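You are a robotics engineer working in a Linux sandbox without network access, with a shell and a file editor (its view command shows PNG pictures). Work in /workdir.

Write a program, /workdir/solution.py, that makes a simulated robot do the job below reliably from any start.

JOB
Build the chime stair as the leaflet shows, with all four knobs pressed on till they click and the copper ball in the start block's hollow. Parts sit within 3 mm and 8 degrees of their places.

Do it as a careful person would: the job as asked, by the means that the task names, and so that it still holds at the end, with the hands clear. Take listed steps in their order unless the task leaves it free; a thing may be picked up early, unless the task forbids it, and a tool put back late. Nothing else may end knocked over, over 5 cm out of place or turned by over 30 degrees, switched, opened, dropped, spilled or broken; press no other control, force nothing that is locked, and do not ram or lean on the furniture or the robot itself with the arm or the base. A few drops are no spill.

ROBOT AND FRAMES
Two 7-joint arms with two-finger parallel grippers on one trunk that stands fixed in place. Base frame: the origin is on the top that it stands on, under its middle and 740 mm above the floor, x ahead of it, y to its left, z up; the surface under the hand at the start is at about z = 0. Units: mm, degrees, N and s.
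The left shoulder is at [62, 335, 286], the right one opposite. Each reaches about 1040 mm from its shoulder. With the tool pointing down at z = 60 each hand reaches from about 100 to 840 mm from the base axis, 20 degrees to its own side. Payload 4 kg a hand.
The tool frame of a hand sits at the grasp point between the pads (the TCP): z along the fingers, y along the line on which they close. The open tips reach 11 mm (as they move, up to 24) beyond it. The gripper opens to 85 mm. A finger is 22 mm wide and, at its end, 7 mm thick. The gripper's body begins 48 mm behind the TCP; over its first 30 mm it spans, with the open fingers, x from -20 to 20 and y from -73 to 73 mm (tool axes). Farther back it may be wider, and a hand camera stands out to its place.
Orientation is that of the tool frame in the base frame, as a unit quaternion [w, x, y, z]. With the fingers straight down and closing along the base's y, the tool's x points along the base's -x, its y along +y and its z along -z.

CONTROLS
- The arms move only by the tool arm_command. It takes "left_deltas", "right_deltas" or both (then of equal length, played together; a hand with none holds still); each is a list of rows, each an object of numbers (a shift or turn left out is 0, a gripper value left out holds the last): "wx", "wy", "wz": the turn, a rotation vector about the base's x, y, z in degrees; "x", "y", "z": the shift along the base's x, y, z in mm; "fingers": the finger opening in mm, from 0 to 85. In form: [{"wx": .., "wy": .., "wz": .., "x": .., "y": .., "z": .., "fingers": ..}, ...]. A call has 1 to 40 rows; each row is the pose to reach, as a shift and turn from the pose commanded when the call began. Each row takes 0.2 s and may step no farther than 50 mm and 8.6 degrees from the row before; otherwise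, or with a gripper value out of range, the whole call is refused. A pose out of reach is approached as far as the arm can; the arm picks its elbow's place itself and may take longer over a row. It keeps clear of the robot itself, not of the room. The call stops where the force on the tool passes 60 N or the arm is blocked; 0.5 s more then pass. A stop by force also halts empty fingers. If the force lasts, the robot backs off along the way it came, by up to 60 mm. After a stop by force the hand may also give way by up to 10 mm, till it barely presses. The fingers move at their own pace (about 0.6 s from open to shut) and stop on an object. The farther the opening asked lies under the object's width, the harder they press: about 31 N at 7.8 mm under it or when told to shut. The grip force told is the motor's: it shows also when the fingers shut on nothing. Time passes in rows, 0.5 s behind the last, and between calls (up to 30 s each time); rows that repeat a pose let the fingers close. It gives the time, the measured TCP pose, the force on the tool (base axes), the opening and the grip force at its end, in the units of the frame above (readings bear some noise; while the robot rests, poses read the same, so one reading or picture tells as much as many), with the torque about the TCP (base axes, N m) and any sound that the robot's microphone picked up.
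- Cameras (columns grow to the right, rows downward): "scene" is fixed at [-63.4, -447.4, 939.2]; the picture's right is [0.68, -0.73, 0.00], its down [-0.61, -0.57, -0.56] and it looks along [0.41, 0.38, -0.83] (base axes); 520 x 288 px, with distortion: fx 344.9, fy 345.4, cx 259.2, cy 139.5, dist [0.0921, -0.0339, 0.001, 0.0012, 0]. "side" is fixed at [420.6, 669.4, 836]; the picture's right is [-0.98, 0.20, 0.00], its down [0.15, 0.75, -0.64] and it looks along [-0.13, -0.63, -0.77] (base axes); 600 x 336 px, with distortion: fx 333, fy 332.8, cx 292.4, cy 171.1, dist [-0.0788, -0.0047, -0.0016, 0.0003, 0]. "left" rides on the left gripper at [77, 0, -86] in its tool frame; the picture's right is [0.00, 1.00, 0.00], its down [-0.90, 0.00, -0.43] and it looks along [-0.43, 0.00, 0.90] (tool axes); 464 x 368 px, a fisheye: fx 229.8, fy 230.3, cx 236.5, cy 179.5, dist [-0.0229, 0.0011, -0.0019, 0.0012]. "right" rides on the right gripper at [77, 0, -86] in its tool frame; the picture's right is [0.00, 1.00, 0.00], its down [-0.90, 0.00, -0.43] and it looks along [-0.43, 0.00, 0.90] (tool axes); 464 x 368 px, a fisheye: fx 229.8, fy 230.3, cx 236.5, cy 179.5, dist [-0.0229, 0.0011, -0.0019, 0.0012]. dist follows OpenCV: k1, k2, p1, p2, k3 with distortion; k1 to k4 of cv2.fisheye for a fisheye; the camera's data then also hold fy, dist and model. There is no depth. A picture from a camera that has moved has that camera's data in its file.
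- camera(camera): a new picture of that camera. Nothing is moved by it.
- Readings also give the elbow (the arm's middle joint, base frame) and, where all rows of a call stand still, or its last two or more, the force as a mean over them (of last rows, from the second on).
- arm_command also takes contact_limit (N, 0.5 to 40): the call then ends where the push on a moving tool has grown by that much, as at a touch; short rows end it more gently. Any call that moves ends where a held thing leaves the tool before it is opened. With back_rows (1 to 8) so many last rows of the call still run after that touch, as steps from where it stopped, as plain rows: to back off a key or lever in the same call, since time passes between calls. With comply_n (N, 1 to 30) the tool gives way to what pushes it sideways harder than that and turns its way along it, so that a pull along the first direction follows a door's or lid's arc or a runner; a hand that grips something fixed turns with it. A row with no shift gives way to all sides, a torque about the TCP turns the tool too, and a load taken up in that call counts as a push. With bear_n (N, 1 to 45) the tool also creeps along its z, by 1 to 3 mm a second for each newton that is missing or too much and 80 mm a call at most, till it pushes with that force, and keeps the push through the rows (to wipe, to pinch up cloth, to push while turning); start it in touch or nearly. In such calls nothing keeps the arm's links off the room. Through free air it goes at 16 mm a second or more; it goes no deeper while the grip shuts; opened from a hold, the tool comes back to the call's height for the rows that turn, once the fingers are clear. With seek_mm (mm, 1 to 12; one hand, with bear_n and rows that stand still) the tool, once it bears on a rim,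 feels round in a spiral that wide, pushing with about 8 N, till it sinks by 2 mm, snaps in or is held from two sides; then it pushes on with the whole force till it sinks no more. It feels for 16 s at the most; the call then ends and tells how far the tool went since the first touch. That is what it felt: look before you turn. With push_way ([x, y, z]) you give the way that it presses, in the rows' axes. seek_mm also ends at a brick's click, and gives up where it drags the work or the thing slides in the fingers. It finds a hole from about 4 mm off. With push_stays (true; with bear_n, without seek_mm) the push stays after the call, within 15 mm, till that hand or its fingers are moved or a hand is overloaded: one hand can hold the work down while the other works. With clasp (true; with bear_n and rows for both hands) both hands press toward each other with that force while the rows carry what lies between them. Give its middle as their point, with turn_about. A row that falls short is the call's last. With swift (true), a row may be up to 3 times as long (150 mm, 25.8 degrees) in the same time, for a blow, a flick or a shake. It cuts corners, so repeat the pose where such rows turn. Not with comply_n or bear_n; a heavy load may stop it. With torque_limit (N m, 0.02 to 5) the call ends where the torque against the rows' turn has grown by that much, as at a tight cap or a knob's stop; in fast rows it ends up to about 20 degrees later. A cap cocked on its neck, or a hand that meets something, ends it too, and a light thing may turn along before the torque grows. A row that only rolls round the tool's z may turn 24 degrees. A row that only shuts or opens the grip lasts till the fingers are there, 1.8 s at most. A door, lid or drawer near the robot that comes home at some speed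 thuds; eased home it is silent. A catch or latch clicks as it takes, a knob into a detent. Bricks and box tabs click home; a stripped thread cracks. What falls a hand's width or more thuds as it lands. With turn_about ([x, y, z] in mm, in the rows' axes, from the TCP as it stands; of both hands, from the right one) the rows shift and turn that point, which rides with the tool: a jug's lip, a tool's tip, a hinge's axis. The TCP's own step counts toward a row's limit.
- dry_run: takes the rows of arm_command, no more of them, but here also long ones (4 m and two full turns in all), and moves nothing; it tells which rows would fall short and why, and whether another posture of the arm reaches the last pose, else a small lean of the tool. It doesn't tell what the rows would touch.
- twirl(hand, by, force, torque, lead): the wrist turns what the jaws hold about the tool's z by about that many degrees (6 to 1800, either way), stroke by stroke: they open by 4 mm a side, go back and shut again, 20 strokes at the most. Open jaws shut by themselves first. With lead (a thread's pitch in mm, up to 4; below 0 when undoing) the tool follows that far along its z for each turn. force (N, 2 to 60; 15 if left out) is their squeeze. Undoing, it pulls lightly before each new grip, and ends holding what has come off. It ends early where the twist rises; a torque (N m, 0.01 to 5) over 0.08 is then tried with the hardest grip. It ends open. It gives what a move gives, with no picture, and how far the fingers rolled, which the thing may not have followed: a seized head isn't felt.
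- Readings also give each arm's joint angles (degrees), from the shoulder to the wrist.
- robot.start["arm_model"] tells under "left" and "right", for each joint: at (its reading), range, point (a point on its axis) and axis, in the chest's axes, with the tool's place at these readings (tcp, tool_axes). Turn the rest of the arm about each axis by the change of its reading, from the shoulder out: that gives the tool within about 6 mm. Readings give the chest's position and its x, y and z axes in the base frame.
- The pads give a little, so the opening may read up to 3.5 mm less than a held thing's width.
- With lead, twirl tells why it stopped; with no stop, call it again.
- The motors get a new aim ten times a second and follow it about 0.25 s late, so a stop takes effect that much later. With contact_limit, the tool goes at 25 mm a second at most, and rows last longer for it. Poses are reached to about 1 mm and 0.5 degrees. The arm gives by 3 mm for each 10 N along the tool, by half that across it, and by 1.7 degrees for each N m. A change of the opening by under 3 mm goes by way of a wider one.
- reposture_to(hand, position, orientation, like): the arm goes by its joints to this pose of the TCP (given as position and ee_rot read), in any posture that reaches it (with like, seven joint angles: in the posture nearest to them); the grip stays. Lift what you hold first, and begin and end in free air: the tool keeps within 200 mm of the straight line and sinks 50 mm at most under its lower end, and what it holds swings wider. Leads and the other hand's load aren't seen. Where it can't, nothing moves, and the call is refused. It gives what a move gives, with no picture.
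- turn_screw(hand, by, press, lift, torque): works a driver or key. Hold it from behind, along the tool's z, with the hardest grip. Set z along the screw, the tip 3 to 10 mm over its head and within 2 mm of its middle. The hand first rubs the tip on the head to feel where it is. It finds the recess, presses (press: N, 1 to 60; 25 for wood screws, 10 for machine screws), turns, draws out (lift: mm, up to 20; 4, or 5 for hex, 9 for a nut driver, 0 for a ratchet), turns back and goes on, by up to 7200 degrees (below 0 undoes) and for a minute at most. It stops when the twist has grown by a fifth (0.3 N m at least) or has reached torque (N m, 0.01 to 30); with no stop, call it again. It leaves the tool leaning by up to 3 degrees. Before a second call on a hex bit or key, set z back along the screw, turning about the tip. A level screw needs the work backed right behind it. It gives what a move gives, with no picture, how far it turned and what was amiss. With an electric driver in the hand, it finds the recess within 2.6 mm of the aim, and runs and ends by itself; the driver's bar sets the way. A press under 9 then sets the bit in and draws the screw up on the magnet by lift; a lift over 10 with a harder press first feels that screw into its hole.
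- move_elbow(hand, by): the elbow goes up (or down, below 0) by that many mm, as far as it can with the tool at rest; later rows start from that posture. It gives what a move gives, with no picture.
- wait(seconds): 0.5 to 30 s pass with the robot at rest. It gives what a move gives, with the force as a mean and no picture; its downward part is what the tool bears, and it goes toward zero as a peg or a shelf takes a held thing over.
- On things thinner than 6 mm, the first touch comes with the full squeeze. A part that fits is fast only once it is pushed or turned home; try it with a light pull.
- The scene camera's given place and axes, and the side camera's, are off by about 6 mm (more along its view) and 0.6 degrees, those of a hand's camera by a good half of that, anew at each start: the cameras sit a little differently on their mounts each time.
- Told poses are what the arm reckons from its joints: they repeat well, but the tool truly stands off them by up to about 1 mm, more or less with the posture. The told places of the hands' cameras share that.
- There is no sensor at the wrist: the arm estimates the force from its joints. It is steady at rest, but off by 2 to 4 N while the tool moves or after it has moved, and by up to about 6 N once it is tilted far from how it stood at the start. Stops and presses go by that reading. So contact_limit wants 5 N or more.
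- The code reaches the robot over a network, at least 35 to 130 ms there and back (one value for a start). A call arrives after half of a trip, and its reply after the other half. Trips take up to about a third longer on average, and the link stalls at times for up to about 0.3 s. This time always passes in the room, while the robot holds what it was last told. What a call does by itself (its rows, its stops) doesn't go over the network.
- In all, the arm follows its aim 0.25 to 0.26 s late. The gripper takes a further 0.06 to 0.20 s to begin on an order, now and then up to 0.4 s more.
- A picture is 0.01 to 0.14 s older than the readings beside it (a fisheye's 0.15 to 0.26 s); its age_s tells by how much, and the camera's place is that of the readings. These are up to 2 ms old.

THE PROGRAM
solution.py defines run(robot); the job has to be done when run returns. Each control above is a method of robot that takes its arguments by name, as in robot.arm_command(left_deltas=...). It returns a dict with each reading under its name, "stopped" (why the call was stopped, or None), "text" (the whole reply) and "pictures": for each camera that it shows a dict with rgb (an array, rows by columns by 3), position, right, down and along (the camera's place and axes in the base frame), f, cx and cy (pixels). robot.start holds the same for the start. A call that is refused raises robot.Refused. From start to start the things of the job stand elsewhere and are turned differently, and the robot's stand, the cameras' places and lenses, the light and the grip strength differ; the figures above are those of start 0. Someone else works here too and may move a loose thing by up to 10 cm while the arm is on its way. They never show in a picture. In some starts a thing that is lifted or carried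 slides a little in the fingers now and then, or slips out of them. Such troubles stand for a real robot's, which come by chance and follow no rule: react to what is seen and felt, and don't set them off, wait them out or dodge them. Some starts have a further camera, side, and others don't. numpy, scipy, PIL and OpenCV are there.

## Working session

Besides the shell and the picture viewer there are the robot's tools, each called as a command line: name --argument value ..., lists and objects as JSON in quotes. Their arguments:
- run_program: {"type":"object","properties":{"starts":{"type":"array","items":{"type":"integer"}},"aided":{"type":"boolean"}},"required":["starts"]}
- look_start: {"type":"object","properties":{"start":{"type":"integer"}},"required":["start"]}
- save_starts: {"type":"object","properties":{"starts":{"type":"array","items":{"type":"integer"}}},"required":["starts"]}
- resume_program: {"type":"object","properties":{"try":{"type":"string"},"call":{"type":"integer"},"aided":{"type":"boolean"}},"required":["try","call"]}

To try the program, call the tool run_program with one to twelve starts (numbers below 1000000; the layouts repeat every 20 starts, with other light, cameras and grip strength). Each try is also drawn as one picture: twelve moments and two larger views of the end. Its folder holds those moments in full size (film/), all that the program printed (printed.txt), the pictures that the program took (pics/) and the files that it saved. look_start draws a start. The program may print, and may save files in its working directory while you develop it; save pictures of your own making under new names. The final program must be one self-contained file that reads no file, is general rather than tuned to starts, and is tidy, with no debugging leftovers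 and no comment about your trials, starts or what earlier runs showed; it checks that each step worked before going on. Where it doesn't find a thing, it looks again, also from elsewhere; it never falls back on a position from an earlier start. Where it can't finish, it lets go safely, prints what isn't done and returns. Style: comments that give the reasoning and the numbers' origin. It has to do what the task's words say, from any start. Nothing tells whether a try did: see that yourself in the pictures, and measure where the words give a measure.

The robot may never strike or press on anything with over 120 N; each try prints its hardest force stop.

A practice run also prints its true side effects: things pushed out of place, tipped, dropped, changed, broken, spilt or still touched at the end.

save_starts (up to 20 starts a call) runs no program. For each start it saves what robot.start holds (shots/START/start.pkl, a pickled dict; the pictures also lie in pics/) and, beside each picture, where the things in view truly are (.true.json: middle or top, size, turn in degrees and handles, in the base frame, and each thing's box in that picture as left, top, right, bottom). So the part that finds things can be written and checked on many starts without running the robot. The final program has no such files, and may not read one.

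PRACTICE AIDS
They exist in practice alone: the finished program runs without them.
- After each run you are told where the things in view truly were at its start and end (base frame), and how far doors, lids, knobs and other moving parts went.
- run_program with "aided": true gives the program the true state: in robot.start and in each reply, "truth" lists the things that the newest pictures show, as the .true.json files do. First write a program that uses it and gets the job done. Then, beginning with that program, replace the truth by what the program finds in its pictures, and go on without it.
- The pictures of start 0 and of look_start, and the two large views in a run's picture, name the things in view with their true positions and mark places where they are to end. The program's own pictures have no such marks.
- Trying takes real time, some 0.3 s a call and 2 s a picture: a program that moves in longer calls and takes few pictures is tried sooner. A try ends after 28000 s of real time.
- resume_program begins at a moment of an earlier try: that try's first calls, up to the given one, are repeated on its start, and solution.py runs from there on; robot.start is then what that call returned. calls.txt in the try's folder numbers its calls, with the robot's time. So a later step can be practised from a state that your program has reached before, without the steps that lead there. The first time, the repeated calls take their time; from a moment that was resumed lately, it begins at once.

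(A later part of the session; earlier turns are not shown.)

run_program --starts '[51,52,53,54,55,56,57,58,59,62,63,68]'

```text
start 51: the program ran to its end; ended at 1227 s after 693 calls; force stops 0; side effects: none; picture: runs/014_start51/film.png
truly, at the start (base frame, mm): chime stair base middle [330.0, 191.0, 11.0], turned 180.0 degrees; stepped stringer middle [416.0, 516.0, 42.0], turned -93.0 degrees; stepped stringer middle [470.0, 514.0, 42.0], turned -93.0 degrees; start block middle [296.0, -133.0, 57.0], turned -13.0 degrees; end box middle [147.0, -224.0, 25.0], turned 52.0 degrees; red chime bar middle [293.0, 497.0, 16.0], turned -93.0 degrees; orange chime bar middle [299.0, 646.0, 16.0], turned -93.0 degrees; yellow chime bar middle [288.0, 397.0, 16.0], turned -93.0 degrees; green chime bar middle [297.0, 597.0, 16.0], turned -93.0 degrees; blue chime bar middle [290.0, 447.0, 16.0], turned -93.0 degrees; purple chime bar middle [295.0, 547.0, 16.0], turned -93.0 degrees; copper ball middle [335.0, 9.0, 10.0], turned -169.0 degrees; sloping fence middle [427.0, -110.0, 46.0], turned -90.0 degrees; sloping fence middle [481.0, -110.0, 46.0], turned -90.0 degrees; push-on knob middle [390.0, -25.0, 11.0], turned -105.0 degrees; push-on knob middle [178.0, -94.0, 7.0], turned -179.0 degrees
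truly, at the end (base frame, mm): chime stair base middle [330.0, 191.0, 11.0], turned 180.0 degrees; stepped stringer middle [330.0, 155.0, 54.0], turned 175.0 degrees; stepped stringer middle [331.0, 226.0, 54.0], turned -176.0 degrees; start block middle [436.0, 191.0, 69.0], turned 180.0 degrees; end box middle [224.0, 192.0, 41.0], turned 180.0 degrees; red chime bar middle [398.0, 190.0, 85.0], turned 180.0 degrees; orange chime bar middle [371.0, 190.0, 77.0], turned 180.0 degrees; yellow chime bar middle [344.0, 190.0, 69.0], turned 180.0 degrees; green chime bar middle [317.0, 191.0, 61.0], turned 180.0 degrees; blue chime bar middle [290.0, 190.0, 53.0], turned 179.0 degrees; purple chime bar middle [263.0, 191.0, 45.0], turned 180.0 degrees; copper ball middle [449.0, 191.0, 98.0], turned 105.0 degrees; sloping fence middle [331.0, 207.0, 80.0], turned 180.0 degrees; sloping fence middle [331.0, 175.0, 80.0], turned 180.0 degrees; push-on knob middle [232.0, 175.0, 65.0], turned -38.0 degrees; push-on knob middle [428.0, 175.0, 122.0], turned 22.0 degrees
The start block: it slipped out of the fingers.
The end box: it slipped out of the fingers.
The chime stair is built.

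start 52: the program ran to its end; ended at 1308 s after 711 calls; force stops 0; side effects: none; picture: runs/014_start52/film.png
truly, at the start (base frame, mm): chime stair base middle [329.0, 27.0, 11.0], turned -171.0 degrees; stepped stringer middle [427.0, 300.0, 42.0], turned -90.0 degrees; stepped stringer middle [481.0, 300.0, 42.0], turned -90.0 degrees; start block middle [363.0, -391.0, 57.0], turned -8.0 degrees; end box middle [281.0, -130.0, 25.0], turned -157.0 degrees; red chime bar middle [305.0, 275.0, 16.0], turned -90.0 degrees; orange chime bar middle [305.0, 425.0, 16.0], turned -90.0 degrees; yellow chime bar middle [305.0, 175.0, 16.0], turned -90.0 degrees; green chime bar middle [305.0, 375.0, 16.0], turned -90.0 degrees; blue chime bar middle [305.0, 225.0, 16.0], turned -90.0 degrees; purple chime bar middle [305.0, 325.0, 16.0], turned -90.0 degrees; copper ball middle [177.0, -162.0, 6.0], turned -140.0 degrees; sloping fence middle [427.0, -310.0, 46.0], turned -90.0 degrees; sloping fence middle [481.0, -310.0, 46.0], turned -90.0 degrees; push-on knob middle [247.0, -477.0, 7.0], turned 26.0 degrees; push-on knob middle [481.0, -135.0, 7.0], turned 48.0 degrees
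truly, at the end (base frame, mm): chime stair base middle [329.0, 27.0, 11.0], turned -171.0 degrees; stepped stringer middle [346.0, 64.0, 60.0], turned -166.0 degrees; stepped stringer middle [357.0, -6.0, 57.0], turned -176.0 degrees; start block middle [363.0, -391.0, 57.0], turned -8.0 degrees; end box middle [281.0, -130.0, 25.0], turned -157.0 degrees; red chime bar middle [305.0, 225.0, 16.0], turned -90.0 degrees; orange chime bar middle [391.0, 35.0, 82.0], turned -172.0 degrees; yellow chime bar middle [366.0, 31.0, 74.0], turned -172.0 degrees; green chime bar middle [338.0, 26.0, 65.0], turned -171.0 degrees; blue chime bar middle [312.0, 22.0, 57.0], turned -170.0 degrees; purple chime bar middle [286.0, 17.0, 48.0], turned -171.0 degrees; copper ball middle [177.0, -162.0, 6.0], turned -140.0 degrees; sloping fence middle [427.0, -310.0, 46.0], turned -90.0 degrees; sloping fence middle [481.0, -310.0, 46.0], turned -90.0 degrees; push-on knob middle [247.0, -477.0, 7.0], turned 26.0 degrees; push-on knob middle [481.0, -135.0, 7.0], turned 48.0 degrees
The orange bar: the fingers have no room.
The red bar: it is not seated.
The red bar: it lies otherwise than it seemed.
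The red bar: it is not seated.
The red bar: it is not seated.
The red bar: the stair was lost from sight.
The red bar: it lies otherwise than it seemed.
The red bar: it is not seated.
The red bar: it lies otherwise than it seemed.
The red bar: it is not seated.
The red bar: it is not seated.
The red bar: it lies otherwise than it seemed.
The red bar: it is not seated.
The red bar: it is not seated.
Stopping: the red bar could not be built in.
Not built in: red bar, start block, end box, ball, fence, fence, knob, knob, knob, knob

start 53: the program ran to its end; ended at 1210 s after 697 calls; force stops 0; side effects: none; picture: runs/014_start53/film.png
truly, at the start (base frame, mm): chime stair base middle [231.0, 19.0, 11.0], turned 1.0 degrees; stepped stringer middle [408.0, 316.0, 42.0], turned -86.0 degrees; stepped stringer middle [462.0, 320.0, 42.0], turned -86.0 degrees; start block middle [165.0, -441.0, 53.0], turned 97.0 degrees; end box middle [328.0, -327.0, 29.0], turned 123.0 degrees; red chime bar middle [288.0, 283.0, 16.0], turned -86.0 degrees; orange chime bar middle [278.0, 433.0, 16.0], turned -86.0 degrees; yellow chime bar middle [294.0, 183.0, 16.0], turned -86.0 degrees; green chime bar middle [281.0, 383.0, 16.0], turned -86.0 degrees; blue chime bar middle [291.0, 233.0, 16.0], turned -86.0 degrees; purple chime bar middle [284.0, 333.0, 16.0], turned -86.0 degrees; copper ball middle [383.0, -405.0, 10.0], turned -109.0 degrees; sloping fence middle [427.0, -310.0, 46.0], turned -90.0 degrees; sloping fence middle [481.0, -310.0, 46.0], turned -90.0 degrees; push-on knob middle [616.0, -315.0, 7.0], turned 122.0 degrees; push-on knob middle [362.0, -542.0, 7.0], turned 139.0 degrees
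truly, at the end (base frame, mm): chime stair base middle [231.0, 19.0, 11.0], turned 1.0 degrees; stepped stringer middle [230.0, 54.0, 54.0], turned -4.0 degrees; stepped stringer middle [232.0, -16.0, 54.0], turned 6.0 degrees; start block middle [124.0, 18.0, 69.0], turned 1.0 degrees; end box middle [337.0, 21.0, 41.0], turned 1.0 degrees; red chime bar middle [164.0, 18.0, 85.0], turned 1.0 degrees; orange chime bar middle [191.0, 19.0, 77.0], turned 1.0 degrees; yellow chime bar middle [218.0, 18.0, 69.0], turned 1.0 degrees; green chime bar middle [245.0, 19.0, 61.0], turned 2.0 degrees; blue chime bar middle [271.0, 20.0, 53.0], turned 2.0 degrees; purple chime bar middle [299.0, 21.0, 45.0], turned 1.0 degrees; sloping fence middle [230.0, 35.0, 80.0], turned 1.0 degrees; sloping fence middle [231.0, 3.0, 80.0], turned 1.0 degrees; push-on knob middle [133.0, 2.0, 122.0], turned -158.0 degrees; push-on knob middle [329.0, 37.0, 65.0], turned 79.0 degrees; push-on knob middle [329.0, 5.0, 65.0], turned 63.0 degrees
The fence: it is not seated.
The chime stair is built.

start 54: the program ran to its end; ended at 1904 s after 889 calls; force stops 0; side effects: none; picture: runs/014_start54/film.png
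truly, at the start (base frame, mm): chime stair base middle [279.0, -31.0, 11.0], turned -178.0 degrees; stepped stringer middle [395.0, 294.0, 42.0], turned -80.0 degrees; stepped stringer middle [449.0, 303.0, 42.0], turned -80.0 degrees; start block middle [176.0, -201.0, 53.0], turned -38.0 degrees; end box middle [203.0, -528.0, 25.0], turned -124.0 degrees; red chime bar middle [279.0, 249.0, 16.0], turned -80.0 degrees; orange chime bar middle [254.0, 397.0, 16.0], turned -80.0 degrees; yellow chime bar middle [296.0, 150.0, 16.0], turned -80.0 degrees; green chime bar middle [262.0, 347.0, 16.0], turned -80.0 degrees; blue chime bar middle [288.0, 200.0, 16.0], turned -80.0 degrees; purple chime bar middle [271.0, 298.0, 16.0], turned -80.0 degrees; sloping fence middle [427.0, -360.0, 46.0], turned -90.0 degrees; sloping fence middle [481.0, -360.0, 46.0], turned -90.0 degrees; push-on knob middle [313.0, -337.0, 11.0], turned 57.0 degrees; push-on knob middle [176.0, -284.0, 7.0], turned 107.0 degrees; push-on knob middle [236.0, -379.0, 11.0], turned 33.0 degrees
truly, at the end (base frame, mm): chime stair base middle [279.0, -31.0, 11.0], turned -178.0 degrees; stepped stringer middle [247.0, 74.0, 28.0], turned -160.0 degrees; stepped stringer middle [243.0, -9.0, 28.0], turned -159.0 degrees; start block middle [374.0, 93.0, 37.0], turned 168.0 degrees; end box middle [159.0, 108.0, 28.0], turned 169.0 degrees; red chime bar middle [349.0, 101.0, 29.0], turned 95.0 degrees; orange chime bar middle [249.0, 143.0, 21.0], turned -126.0 degrees; yellow chime bar middle [222.0, 135.0, 20.0], turned -126.0 degrees; green chime bar middle [196.0, 75.0, 14.0], turned -80.0 degrees; blue chime bar middle [190.0, 83.0, 43.0], turned -124.0 degrees; purple chime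 bar middle [124.0, 34.0, 3.0], turned 130.0 degrees; copper ball middle [370.0, 395.0, 10.0], turned -145.0 degrees; sloping fence middle [273.0, 120.0, 11.0], turned 168.0 degrees; sloping fence middle [281.0, 163.0, 17.0], turned 176.0 degrees; push-on knob middle [378.0, 140.0, 9.0], turned -110.0 degrees; push-on knob middle [173.0, -288.0, 7.0], turned 107.0 degrees
The knob: the stair was lost from sight.
The knob: the stair was lost from sight.
The knob: the fingers have no room.
The knob: the fingers have no room.
The knob: the stair was lost from sight.
The knob: it is not where it was.
The knob: the stair was lost from sight.
The knob: stopped (right hand): the held thing left the tool; the commanded pose is now the measured one.
The knob: stopped (right hand): the arm was blocked; the commanded pose is now the measured one.
The knob: the fingers have no room.
The knob: it is not where it was.
The knob: it is not where it was.
The knob: it is not where it was.
The knob: it is not where it was.
Stopping: the knob could not be built in.
Not built in: knob

start 55: the program ran to its end; ended at 840 s after 475 calls; force stops 0; side effects: none; picture: runs/014_start55/film.png
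truly, at the start (base frame, mm): chime stair base middle [231.0, 109.0, 11.0], turned -17.0 degrees; stepped stringer middle [407.0, 409.0, 42.0], turned -87.0 degrees; stepped stringer middle [461.0, 412.0, 42.0], turned -87.0 degrees; start block middle [446.0, 10.0, 53.0], turned -37.0 degrees; end box middle [178.0, -155.0, 25.0], turned 94.0 degrees; red chime bar middle [287.0, 379.0, 16.0], turned -87.0 degrees; orange chime bar middle [280.0, 528.0, 16.0], turned -87.0 degrees; yellow chime bar middle [291.0, 279.0, 16.0], turned -87.0 degrees; green chime bar middle [282.0, 479.0, 16.0], turned -87.0 degrees; blue chime bar middle [289.0, 329.0, 16.0], turned -87.0 degrees; purple chime bar middle [284.0, 429.0, 16.0], turned -87.0 degrees; copper ball middle [397.0, -90.0, 10.0], turned -140.0 degrees; sloping fence middle [427.0, -210.0, 46.0], turned -90.0 degrees; sloping fence middle [481.0, -210.0, 46.0], turned -90.0 degrees; push-on knob middle [191.0, -39.0, 7.0], turned 152.0 degrees; push-on knob middle [303.0, -329.0, 11.0], turned 129.0 degrees
truly, at the end (base frame, mm): chime stair base middle [231.0, 109.0, 11.0], turned -17.0 degrees; stepped stringer middle [221.0, 75.0, 54.0], turned -12.0 degrees; stepped stringer middle [241.0, 143.0, 54.0], turned -22.0 degrees; start block middle [130.0, 139.0, 69.0], turned -17.0 degrees; end box middle [332.0, 78.0, 41.0], turned -17.0 degrees; red chime bar middle [167.0, 128.0, 85.0], turned -17.0 degrees; orange chime bar middle [192.0, 121.0, 77.0], turned -16.0 degrees; yellow chime bar middle [219.0, 113.0, 69.0], turned -16.0 degrees; green chime bar middle [244.0, 105.0, 61.0], turned -17.0 degrees; blue chime bar middle [270.0, 97.0, 53.0], turned -17.0 degrees; purple chime bar middle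 [296.0, 89.0, 45.0], turned -16.0 degrees; copper ball middle [117.0, 143.0, 98.0], turned 80.0 degrees; sloping fence middle [226.0, 93.0, 80.0], turned -17.0 degrees; sloping fence middle [481.0, -210.0, 46.0], turned -90.0 degrees; push-on knob middle [191.0, -39.0, 7.0], turned 152.0 degrees; push-on knob middle [303.0, -329.0, 11.0], turned 129.0 degrees
The fence: no way to take it was found.
The fence: no way to take it was found.
The fence: no way to take it was found.
The fence: no way to take it was found.
The fence: no way to take it was found.
The fence: no way to take it was found.
The fence: no way to take it was found.
The fence: no way to take it was found.
The fence: no way to take it was found.
The fence: no way to take it was found.
The fence: no way to take it was found.
The fence: no way to take it was found.
The fence: no way to take it was found.
The fence: no way to take it was found.
Stopping: the fence could not be built in.
Not built in: fence, knob, knob, knob, knob

start 56: the program ran to its end; ended at 472 s after 249 calls; force stops 0; side effects: none; picture: runs/014_start56/film.png
truly, at the start (base frame, mm): chime stair base middle [240.0, 98.0, 11.0], turned 174.0 degrees; stepped stringer middle [401.0, 390.0, 42.0], turned -85.0 degrees; stepped stringer middle [455.0, 394.0, 42.0], turned -85.0 degrees; start block middle [639.0, -176.0, 53.0], turned -32.0 degrees; end box middle [353.0, -280.0, 29.0], turned 10.0 degrees; red chime bar middle [282.0, 355.0, 16.0], turned -85.0 degrees; orange chime bar middle [270.0, 505.0, 16.0], turned -85.0 degrees; yellow chime bar middle [290.0, 255.0, 16.0], turned -85.0 degrees; green chime bar middle [274.0, 455.0, 16.0], turned -85.0 degrees; blue chime bar middle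 [286.0, 305.0, 16.0], turned -85.0 degrees; purple chime bar middle [278.0, 405.0, 16.0], turned -85.0 degrees; copper ball middle [300.0, -237.0, 10.0], turned 32.0 degrees; sloping fence middle [427.0, -210.0, 46.0], turned -90.0 degrees; sloping fence middle [481.0, -210.0, 46.0], turned -90.0 degrees; push-on knob middle [179.0, -96.0, 7.0], turned -178.0 degrees; push-on knob middle [432.0, -82.0, 11.0], turned -97.0 degrees
truly, at the end (base frame, mm): chime stair base middle [240.0, 98.0, 11.0], turned 174.0 degrees; stepped stringer middle [237.0, 63.0, 54.0], turned 170.0 degrees; stepped stringer middle [243.0, 133.0, 54.0], turned 179.0 degrees; start block middle [639.0, -176.0, 53.0], turned -32.0 degrees; end box middle [353.0, -280.0, 29.0], turned 10.0 degrees; red chime bar middle [282.0, 355.0, 16.0], turned -85.0 degrees; orange chime bar middle [270.0, 505.0, 16.0], turned -85.0 degrees; yellow chime bar middle [278.0, 208.0, 9.0], turned -117.0 degrees; green chime bar middle [226.0, 99.0, 61.0], turned 175.0 degrees; blue chime bar middle [200.0, 102.0, 53.0], turned 174.0 degrees; purple chime bar middle [173.0, 104.0, 45.0], turned 174.0 degrees; copper ball middle [300.0, -237.0, 10.0], turned 32.0 degrees; sloping fence middle [427.0, -210.0, 46.0], turned -90.0 degrees; sloping fence middle [481.0, -210.0, 46.0], turned -90.0 degrees; push-on knob middle [179.0, -96.0, 7.0], turned -178.0 degrees; push-on knob middle [432.0, -82.0, 11.0], turned -97.0 degrees
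The yellow bar: it slipped out of the fingers.
The yellow bar: the hand caught on something.
The yellow bar: the fingers have no room.
The yellow bar: no way to take it was found.
The yellow bar: no way to take it was found.
The yellow bar: no way to take it was found.
The yellow bar: no way to take it was found.
The yellow bar: no way to take it was found.
The yellow bar: no way to take it was found.
The yellow bar: no way to take it was found.
The yellow bar: no way to take it was found.
The yellow bar: no way to take it was found.
The yellow bar: no way to take it was found.
The yellow bar: no way to take it was found.
Stopping: the yellow bar could not be built in.
Not built in: yellow bar, orange bar, red bar, start block, end box, ball, fence, fence, knob, knob, knob, knob

start 57: the program ran to its end; ended at 1149 s after 655 calls; force stops 0; side effects: none; picture: runs/014_start57/film.png
truly, at the start (base frame, mm): chime stair base middle [362.0, -118.0, 11.0], turned 149.0 degrees; stepped stringer middle [414.0, 217.0, 42.0], turned -87.0 degrees; stepped stringer middle [468.0, 220.0, 42.0], turned -87.0 degrees; start block middle [305.0, -338.0, 57.0], turned -64.0 degrees; end box middle [637.0, -360.0, 25.0], turned -83.0 degrees; red chime bar middle [294.0, 185.0, 16.0], turned -87.0 degrees; orange chime bar middle [285.0, 334.0, 16.0], turned -87.0 degrees; yellow chime bar middle [300.0, 85.0, 16.0], turned -87.0 degrees; green chime bar middle [288.0, 285.0, 16.0], turned -87.0 degrees; blue chime bar middle [297.0, 135.0, 16.0], turned -87.0 degrees; purple chime bar middle [291.0, 235.0, 16.0], turned -87.0 degrees; copper ball middle [211.0, -582.0, 6.0], turned 170.0 degrees; sloping fence middle [427.0, -410.0, 46.0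], turned -90.0 degrees; sloping fence middle [481.0, -410.0, 46.0], turned -90.0 degrees; push-on knob middle [175.0, -395.0, 7.0], turned -4.0 degrees; push-on knob middle [298.0, -443.0, 11.0], turned -46.0 degrees
truly, at the end (base frame, mm): chime stair base middle [362.0, -118.0, 11.0], turned 149.0 degrees; stepped stringer middle [380.0, -88.0, 54.0], turned 154.0 degrees; stepped stringer middle [344.0, -148.0, 54.0], turned 144.0 degrees; start block middle [453.0, -172.0, 69.0], turned 149.0 degrees; end box middle [271.0, -63.0, 41.0], turned 149.0 degrees; red chime bar middle [419.0, -153.0, 85.0], turned 149.0 degrees; orange chime bar middle [396.0, -139.0, 77.0], turned 149.0 degrees; yellow chime bar middle [373.0, -125.0, 69.0], turned 149.0 degrees; green chime bar middle [350.0, -112.0, 61.0], turned 149.0 degrees; blue chime bar middle [327.0, -98.0, 53.0], turned 149.0 degrees; purple chime bar middle [304.0, -84.0, 45.0], turned 149.0 degrees; copper ball middle [464.0, -179.0, 98.0], turned -162.0 degrees; sloping fence middle [355.0, -132.0, 80.0], turned 149.0 degrees; sloping fence middle [371.0, -104.0, 80.0], turned 149.0 degrees; push-on knob middle [270.0, -81.0, 65.0], turned 76.0 degrees; push-on knob middle [286.0, -54.0, 65.0], turned 54.0 degrees
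The chime stair is built.

start 58: the program ran to its end; ended at 1204 s after 677 calls; force stops 0; side effects: none; picture: runs/014_start58/film.png
truly, at the start (base frame, mm): chime stair base middle [306.0, 50.0, 11.0], turned -26.0 degrees; stepped stringer middle [361.0, 350.0, 42.0], turned -89.0 degrees; stepped stringer middle [415.0, 351.0, 42.0], turned -89.0 degrees; start block middle [130.0, -206.0, 53.0], turned 130.0 degrees; end box middle [346.0, -317.0, 29.0], turned -125.0 degrees; red chime bar middle [239.0, 323.0, 16.0], turned -89.0 degrees; orange chime bar middle [237.0, 473.0, 16.0], turned -89.0 degrees; yellow chime bar middle [240.0, 223.0, 16.0], turned -89.0 degrees; green chime bar middle [237.0, 423.0, 16.0], turned -89.0 degrees; blue chime bar middle [240.0, 273.0, 16.0], turned -89.0 degrees; purple chime bar middle [238.0, 373.0, 16.0], turned -89.0 degrees; copper ball middle [394.0, -254.0, 10.0], turned 101.0 degrees; sloping fence middle [310.0, -213.0, 46.0], turned 0.0 degrees; sloping fence middle [310.0, -159.0, 46.0], turned 0.0 degrees; push-on knob middle [381.0, -105.0, 7.0], turned -99.0 degrees; push-on knob middle [470.0, -243.0, 7.0], turned 120.0 degrees
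truly, at the end (base frame, mm): chime stair base middle [306.0, 50.0, 11.0], turned -26.0 degrees; stepped stringer middle [290.0, 18.0, 54.0], turned -21.0 degrees; stepped stringer middle [321.0, 82.0, 54.0], turned -31.0 degrees; start block middle [211.0, 97.0, 69.0], turned -26.0 degrees; end box middle [401.0, 3.0, 41.0], turned -26.0 degrees; red chime bar middle [245.0, 81.0, 85.0], turned -26.0 degrees; orange chime bar middle [269.0, 68.0, 77.0], turned -26.0 degrees; yellow chime bar middle [294.0, 56.0, 69.0], turned -26.0 degrees; green chime bar middle [319.0, 44.0, 61.0], turned -26.0 degrees; blue chime bar middle [342.0, 32.0, 53.0], turned -26.0 degrees; purple chime bar middle [367.0, 21.0, 45.0], turned -26.0 degrees; sloping fence middle [298.0, 36.0, 80.0], turned -26.0 degrees; sloping fence middle [313.0, 64.0, 80.0], turned -26.0 degrees; push-on knob middle [387.0, -8.0, 65.0], turned 162.0 degrees; push-on knob middle [211.0, 79.0, 122.0], turned -54.0 degrees; fence parts tray middle [310.0, -275.0, 37.0], turned 0.0 degrees
The yellow bar: it slipped out of the fingers.
The yellow bar: the hand caught on something.
The chime stair is built.

start 59: the program ran to its end; ended at 515 s after 199 calls; force stops 0; side effects: none; picture: runs/014_start59/film.png
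truly, at the start (base frame, mm): chime stair base middle [341.0, -110.0, 11.0], turned -91.0 degrees; stepped stringer middle [402.0, 243.0, 42.0], turned -83.0 degrees; stepped stringer middle [456.0, 249.0, 42.0], turned -83.0 degrees; start block middle [164.0, -68.0, 53.0], turned -43.0 degrees; end box middle [189.0, -183.0, 25.0], turned -108.0 degrees; red chime bar middle [284.0, 204.0, 16.0], turned -83.0 degrees; orange chime bar middle [267.0, 353.0, 16.0], turned -83.0 degrees; yellow chime bar middle [295.0, 105.0, 16.0], turned -83.0 degrees; green chime bar middle [273.0, 303.0, 16.0], turned -83.0 degrees; blue chime bar middle [290.0, 154.0, 16.0], turned -83.0 degrees; purple chime bar middle [278.0, 254.0, 16.0], turned -83.0 degrees; copper ball middle [261.0, -598.0, 6.0], turned 68.0 degrees; sloping fence middle [427.0, -410.0, 46.0], turned -90.0 degrees; sloping fence middle [481.0, -410.0, 46.0], turned -90.0 degrees; push-on knob middle [257.0, -526.0, 11.0], turned -21.0 degrees; push-on knob middle [454.0, -241.0, 7.0], turned -86.0 degrees
truly, at the end (base frame, mm): chime stair base middle [341.0, -110.0, 11.0], turned -91.0 degrees; stepped stringer middle [306.0, -110.0, 54.0], turned -86.0 degrees; stepped stringer middle [376.0, -111.0, 54.0], turned -96.0 degrees; start block middle [164.0, -68.0, 53.0], turned -43.0 degrees; end box middle [189.0, -183.0, 25.0], turned -108.0 degrees; red chime bar middle [284.0, 204.0, 16.0], turned -83.0 degrees; orange chime bar middle [267.0, 353.0, 16.0], turned -83.0 degrees; yellow chime bar middle [295.0, 105.0, 16.0], turned -83.0 degrees; green chime bar middle [272.0, 303.0, 16.0], turned -83.0 degrees; blue chime bar middle [290.0, 154.0, 16.0], turned -83.0 degrees; purple chime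 bar middle [341.0, -177.0, 45.0], turned -90.0 degrees; copper ball middle [261.0, -598.0, 6.0], turned 68.0 degrees; sloping fence middle [427.0, -410.0, 46.0], turned -90.0 degrees; sloping fence middle [481.0, -410.0, 46.0], turned -90.0 degrees; push-on knob middle [257.0, -526.0, 11.0], turned -21.0 degrees; push-on knob middle [454.0, -241.0, 7.0], turned -86.0 degrees
The blue bar: no way to take it was found.
The blue bar: no way to take it was found.
The blue bar: no way to take it was found.
The blue bar: no way to take it was found.
The blue bar: no way to take it was found.
The blue bar: no way to take it was found.
The blue bar: no way to take it was found.
The blue bar: no way to take it was found.
The blue bar: no way to take it was found.
The blue bar: no way to take it was found.
The blue bar: no way to take it was found.
The blue bar: no way to take it was found.
The blue bar: no way to take it was found.
The blue bar: no way to take it was found.
Stopping: the blue bar could not be built in.
Not built in: blue bar, green bar, yellow bar, orange bar, red bar, start block, end box, ball, fence, fence, knob, knob, knob, knob

start 62: the program ran to its end; ended at 1369 s after 790 calls; force stops 0; side effects: none; picture: runs/014_start62/film.png
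truly, at the start (base frame, mm): chime stair base middle [241.0, 13.0, 11.0], turned -179.0 degrees; stepped stringer middle [409.0, 282.0, 42.0], turned -88.0 degrees; stepped stringer middle [463.0, 285.0, 42.0], turned -88.0 degrees; start block middle [330.0, -304.0, 57.0], turned 87.0 degrees; end box middle [179.0, -347.0, 25.0], turned 71.0 degrees; red chime bar middle [288.0, 253.0, 16.0], turned -88.0 degrees; orange chime bar middle [282.0, 402.0, 16.0], turned -88.0 degrees; yellow chime bar middle [292.0, 153.0, 16.0], turned -88.0 degrees; green chime bar middle [284.0, 352.0, 16.0], turned -88.0 degrees; blue chime bar middle [290.0, 203.0, 16.0], turned -88.0 degrees; purple chime bar middle [286.0, 302.0, 16.0], turned -88.0 degrees; copper ball middle [353.0, -399.0, 10.0], turned 82.0 degrees; sloping fence middle [427.0, -310.0, 46.0], turned -90.0 degrees; sloping fence middle [481.0, -310.0, 46.0], turned -90.0 degrees; push-on knob middle [226.0, -257.0, 11.0], turned -13.0 degrees; push-on knob middle [302.0, -362.0, 11.0], turned -130.0 degrees
truly, at the end (base frame, mm): chime stair base middle [241.0, 13.0, 11.0], turned -179.0 degrees; stepped stringer middle [240.0, 48.0, 54.0], turned -174.0 degrees; stepped stringer middle [241.0, -23.0, 54.0], turned 176.0 degrees; start block middle [347.0, 14.0, 69.0], turned -179.0 degrees; end box middle [134.0, 12.0, 41.0], turned -179.0 degrees; red chime bar middle [309.0, 13.0, 85.0], turned -179.0 degrees; orange chime bar middle [281.0, 13.0, 77.0], turned -179.0 degrees; yellow chime bar middle [254.0, 13.0, 69.0], turned -179.0 degrees; green chime bar middle [227.0, 12.0, 61.0], turned -179.0 degrees; blue chime bar middle [200.0, 12.0, 53.0], turned -180.0 degrees; purple chime bar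 middle [173.0, 12.0, 45.0], turned -180.0 degrees; copper ball middle [358.0, 13.0, 98.0], turned 103.0 degrees; sloping fence middle [241.0, 29.0, 80.0], turned -180.0 degrees; sloping fence middle [241.0, -3.0, 80.0], turned -179.0 degrees; push-on knob middle [142.0, 28.0, 65.0], turned 64.0 degrees; push-on knob middle [339.0, -2.0, 122.0], turned 168.0 degrees
The purple bar: it slipped out of the fingers.
The purple bar: the hand caught on something.
The fence: it slipped out of the fingers.
The fence: it lies otherwise than it seemed.
The knob: it is not where it was.
The knob: it is not where it was.
The chime stair is built.

start 63: the program ran to its end; ended at 1235 s after 691 calls; force stops 0; side effects: none; picture: runs/014_start63/film.png
truly, at the start (base frame, mm): chime stair base middle [238.0, 30.0, 11.0], turned 178.0 degrees; stepped stringer middle [401.0, 309.0, 42.0], turned -85.0 degrees; stepped stringer middle [455.0, 314.0, 42.0], turned -85.0 degrees; start block middle [460.0, -18.0, 53.0], turned -97.0 degrees; end box middle [274.0, -496.0, 25.0], turned -130.0 degrees; red chime bar middle [282.0, 274.0, 16.0], turned -85.0 degrees; orange chime bar middle [269.0, 424.0, 16.0], turned -85.0 degrees; yellow chime bar middle [290.0, 174.0, 16.0], turned -85.0 degrees; green chime bar middle [273.0, 374.0, 16.0], turned -85.0 degrees; blue chime bar middle [286.0, 224.0, 16.0], turned -85.0 degrees; purple chime bar middle [278.0, 324.0, 16.0], turned -85.0 degrees; copper ball middle [340.0, -378.0, 10.0], turned -80.0 degrees; sloping fence middle [427.0, -310.0, 46.0], turned -90.0 degrees; sloping fence middle [481.0, -310.0, 46.0], turned -90.0 degrees; push-on knob middle [421.0, 82.0, 7.0], turned -6.0 degrees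; push-on knob middle [175.0, -360.0, 7.0], turned 82.0 degrees
truly, at the end (base frame, mm): chime stair base middle [238.0, 30.0, 11.0], turned 178.0 degrees; stepped stringer middle [239.0, 66.0, 54.0], turned -177.0 degrees; stepped stringer middle [236.0, -5.0, 54.0], turned 173.0 degrees; start block middle [344.0, 26.0, 69.0], turned 178.0 degrees; end box middle [132.0, 35.0, 41.0], turned 178.0 degrees; red chime bar middle [305.0, 27.0, 85.0], turned 178.0 degrees; orange chime bar middle [279.0, 28.0, 77.0], turned 178.0 degrees; yellow chime bar middle [251.0, 30.0, 69.0], turned 177.0 degrees; green chime bar middle [225.0, 30.0, 61.0], turned 178.0 degrees; blue chime bar middle [198.0, 33.0, 53.0], turned 178.0 degrees; purple chime bar middle [171.0, 33.0, 45.0], turned 177.0 degrees; sloping fence middle [240.0, 47.0, 80.0], turned 178.0 degrees; sloping fence middle [238.0, 15.0, 80.0], turned 178.0 degrees; push-on knob middle [141.0, 51.0, 65.0], turned 47.0 degrees; fence parts tray middle [365.0, -310.0, 37.0], turned -90.0 degrees; chime bar tray middle [340.0, 304.0, 7.0], turned -85.0 degrees
The fence: it slipped out of the fingers.
The fence: the hand caught on something.
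The fence: it lies otherwise than it seemed.
The chime stair is built.

start 68: the program ran to its end; ended at 1355 s after 734 calls; force stops 0; side effects: none; picture: runs/014_start68/film.png
truly, at the start (base frame, mm): chime stair base middle [219.0, 93.0, 11.0], turned -4.0 degrees; stepped stringer middle [359.0, 372.0, 42.0], turned -86.0 degrees; stepped stringer middle [413.0, 377.0, 42.0], turned -86.0 degrees; start block middle [303.0, -255.0, 57.0], turned 129.0 degrees; end box middle [190.0, -261.0, 29.0], turned -80.0 degrees; red chime bar middle [240.0, 338.0, 16.0], turned -86.0 degrees; orange chime bar middle [228.0, 488.0, 16.0], turned -86.0 degrees; yellow chime bar middle [247.0, 238.0, 16.0], turned -86.0 degrees; green chime bar middle [232.0, 438.0, 16.0], turned -86.0 degrees; blue chime bar middle [243.0, 288.0, 16.0], turned -86.0 degrees; purple chime bar middle [236.0, 388.0, 16.0], turned -86.0 degrees; copper ball middle [112.0, -187.0, 6.0], turned 40.0 degrees; sloping fence middle [365.0, -288.0, 46.0], turned -89.0 degrees; sloping fence middle [419.0, -287.0, 46.0], turned -89.0 degrees; push-on knob middle [395.0, -65.0, 7.0], turned 144.0 degrees; push-on knob middle [208.0, -360.0, 11.0], turned -57.0 degrees
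truly, at the end (base frame, mm): chime stair base middle [219.0, 93.0, 11.0], turned -4.0 degrees; stepped stringer middle [221.0, 129.0, 54.0], turned -9.0 degrees; stepped stringer middle [217.0, 58.0, 54.0], turned 1.0 degrees; start block middle [113.0, 100.0, 69.0], turned -4.0 degrees; end box middle [325.0, 87.0, 41.0], turned -4.0 degrees; red chime bar middle [152.0, 98.0, 85.0], turned -4.0 degrees; orange chime bar middle [179.0, 97.0, 77.0], turned -4.0 degrees; yellow chime bar middle [206.0, 95.0, 69.0], turned -4.0 degrees; green chime bar middle [233.0, 93.0, 61.0], turned -4.0 degrees; blue chime bar middle [259.0, 91.0, 53.0], turned -4.0 degrees; purple chime bar middle [287.0, 90.0, 45.0], turned -4.0 degrees; copper ball middle [101.0, 100.0, 98.0], turned 164.0 degrees; sloping fence middle [217.0, 78.0, 80.0], turned -4.0 degrees; sloping fence middle [219.0, 110.0, 80.0], turned -3.0 degrees; push-on knob middle [318.0, 103.0, 65.0], turned -78.0 degrees; push-on knob middle [316.0, 71.0, 65.0], turned -103.0 degrees
The chime stair is built.
```

```bash
cd /workdir; ls; ls runs/014; wc -l src/*
```

```text
dev
pics
runs
shots
solution.py
src
start0
tools_show.py
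   104 src/a_frames.py
   439 src/b_shapes.py
   263 src/c_vision.py
   181 src/d_arm.py
   261 src/e_parts.py
   189 src/f_scene.py
   272 src/g_move.py
   169 src/h_plan.py
   309 src/i_job.py
    62 src/y_dev.py
  2249 total
```

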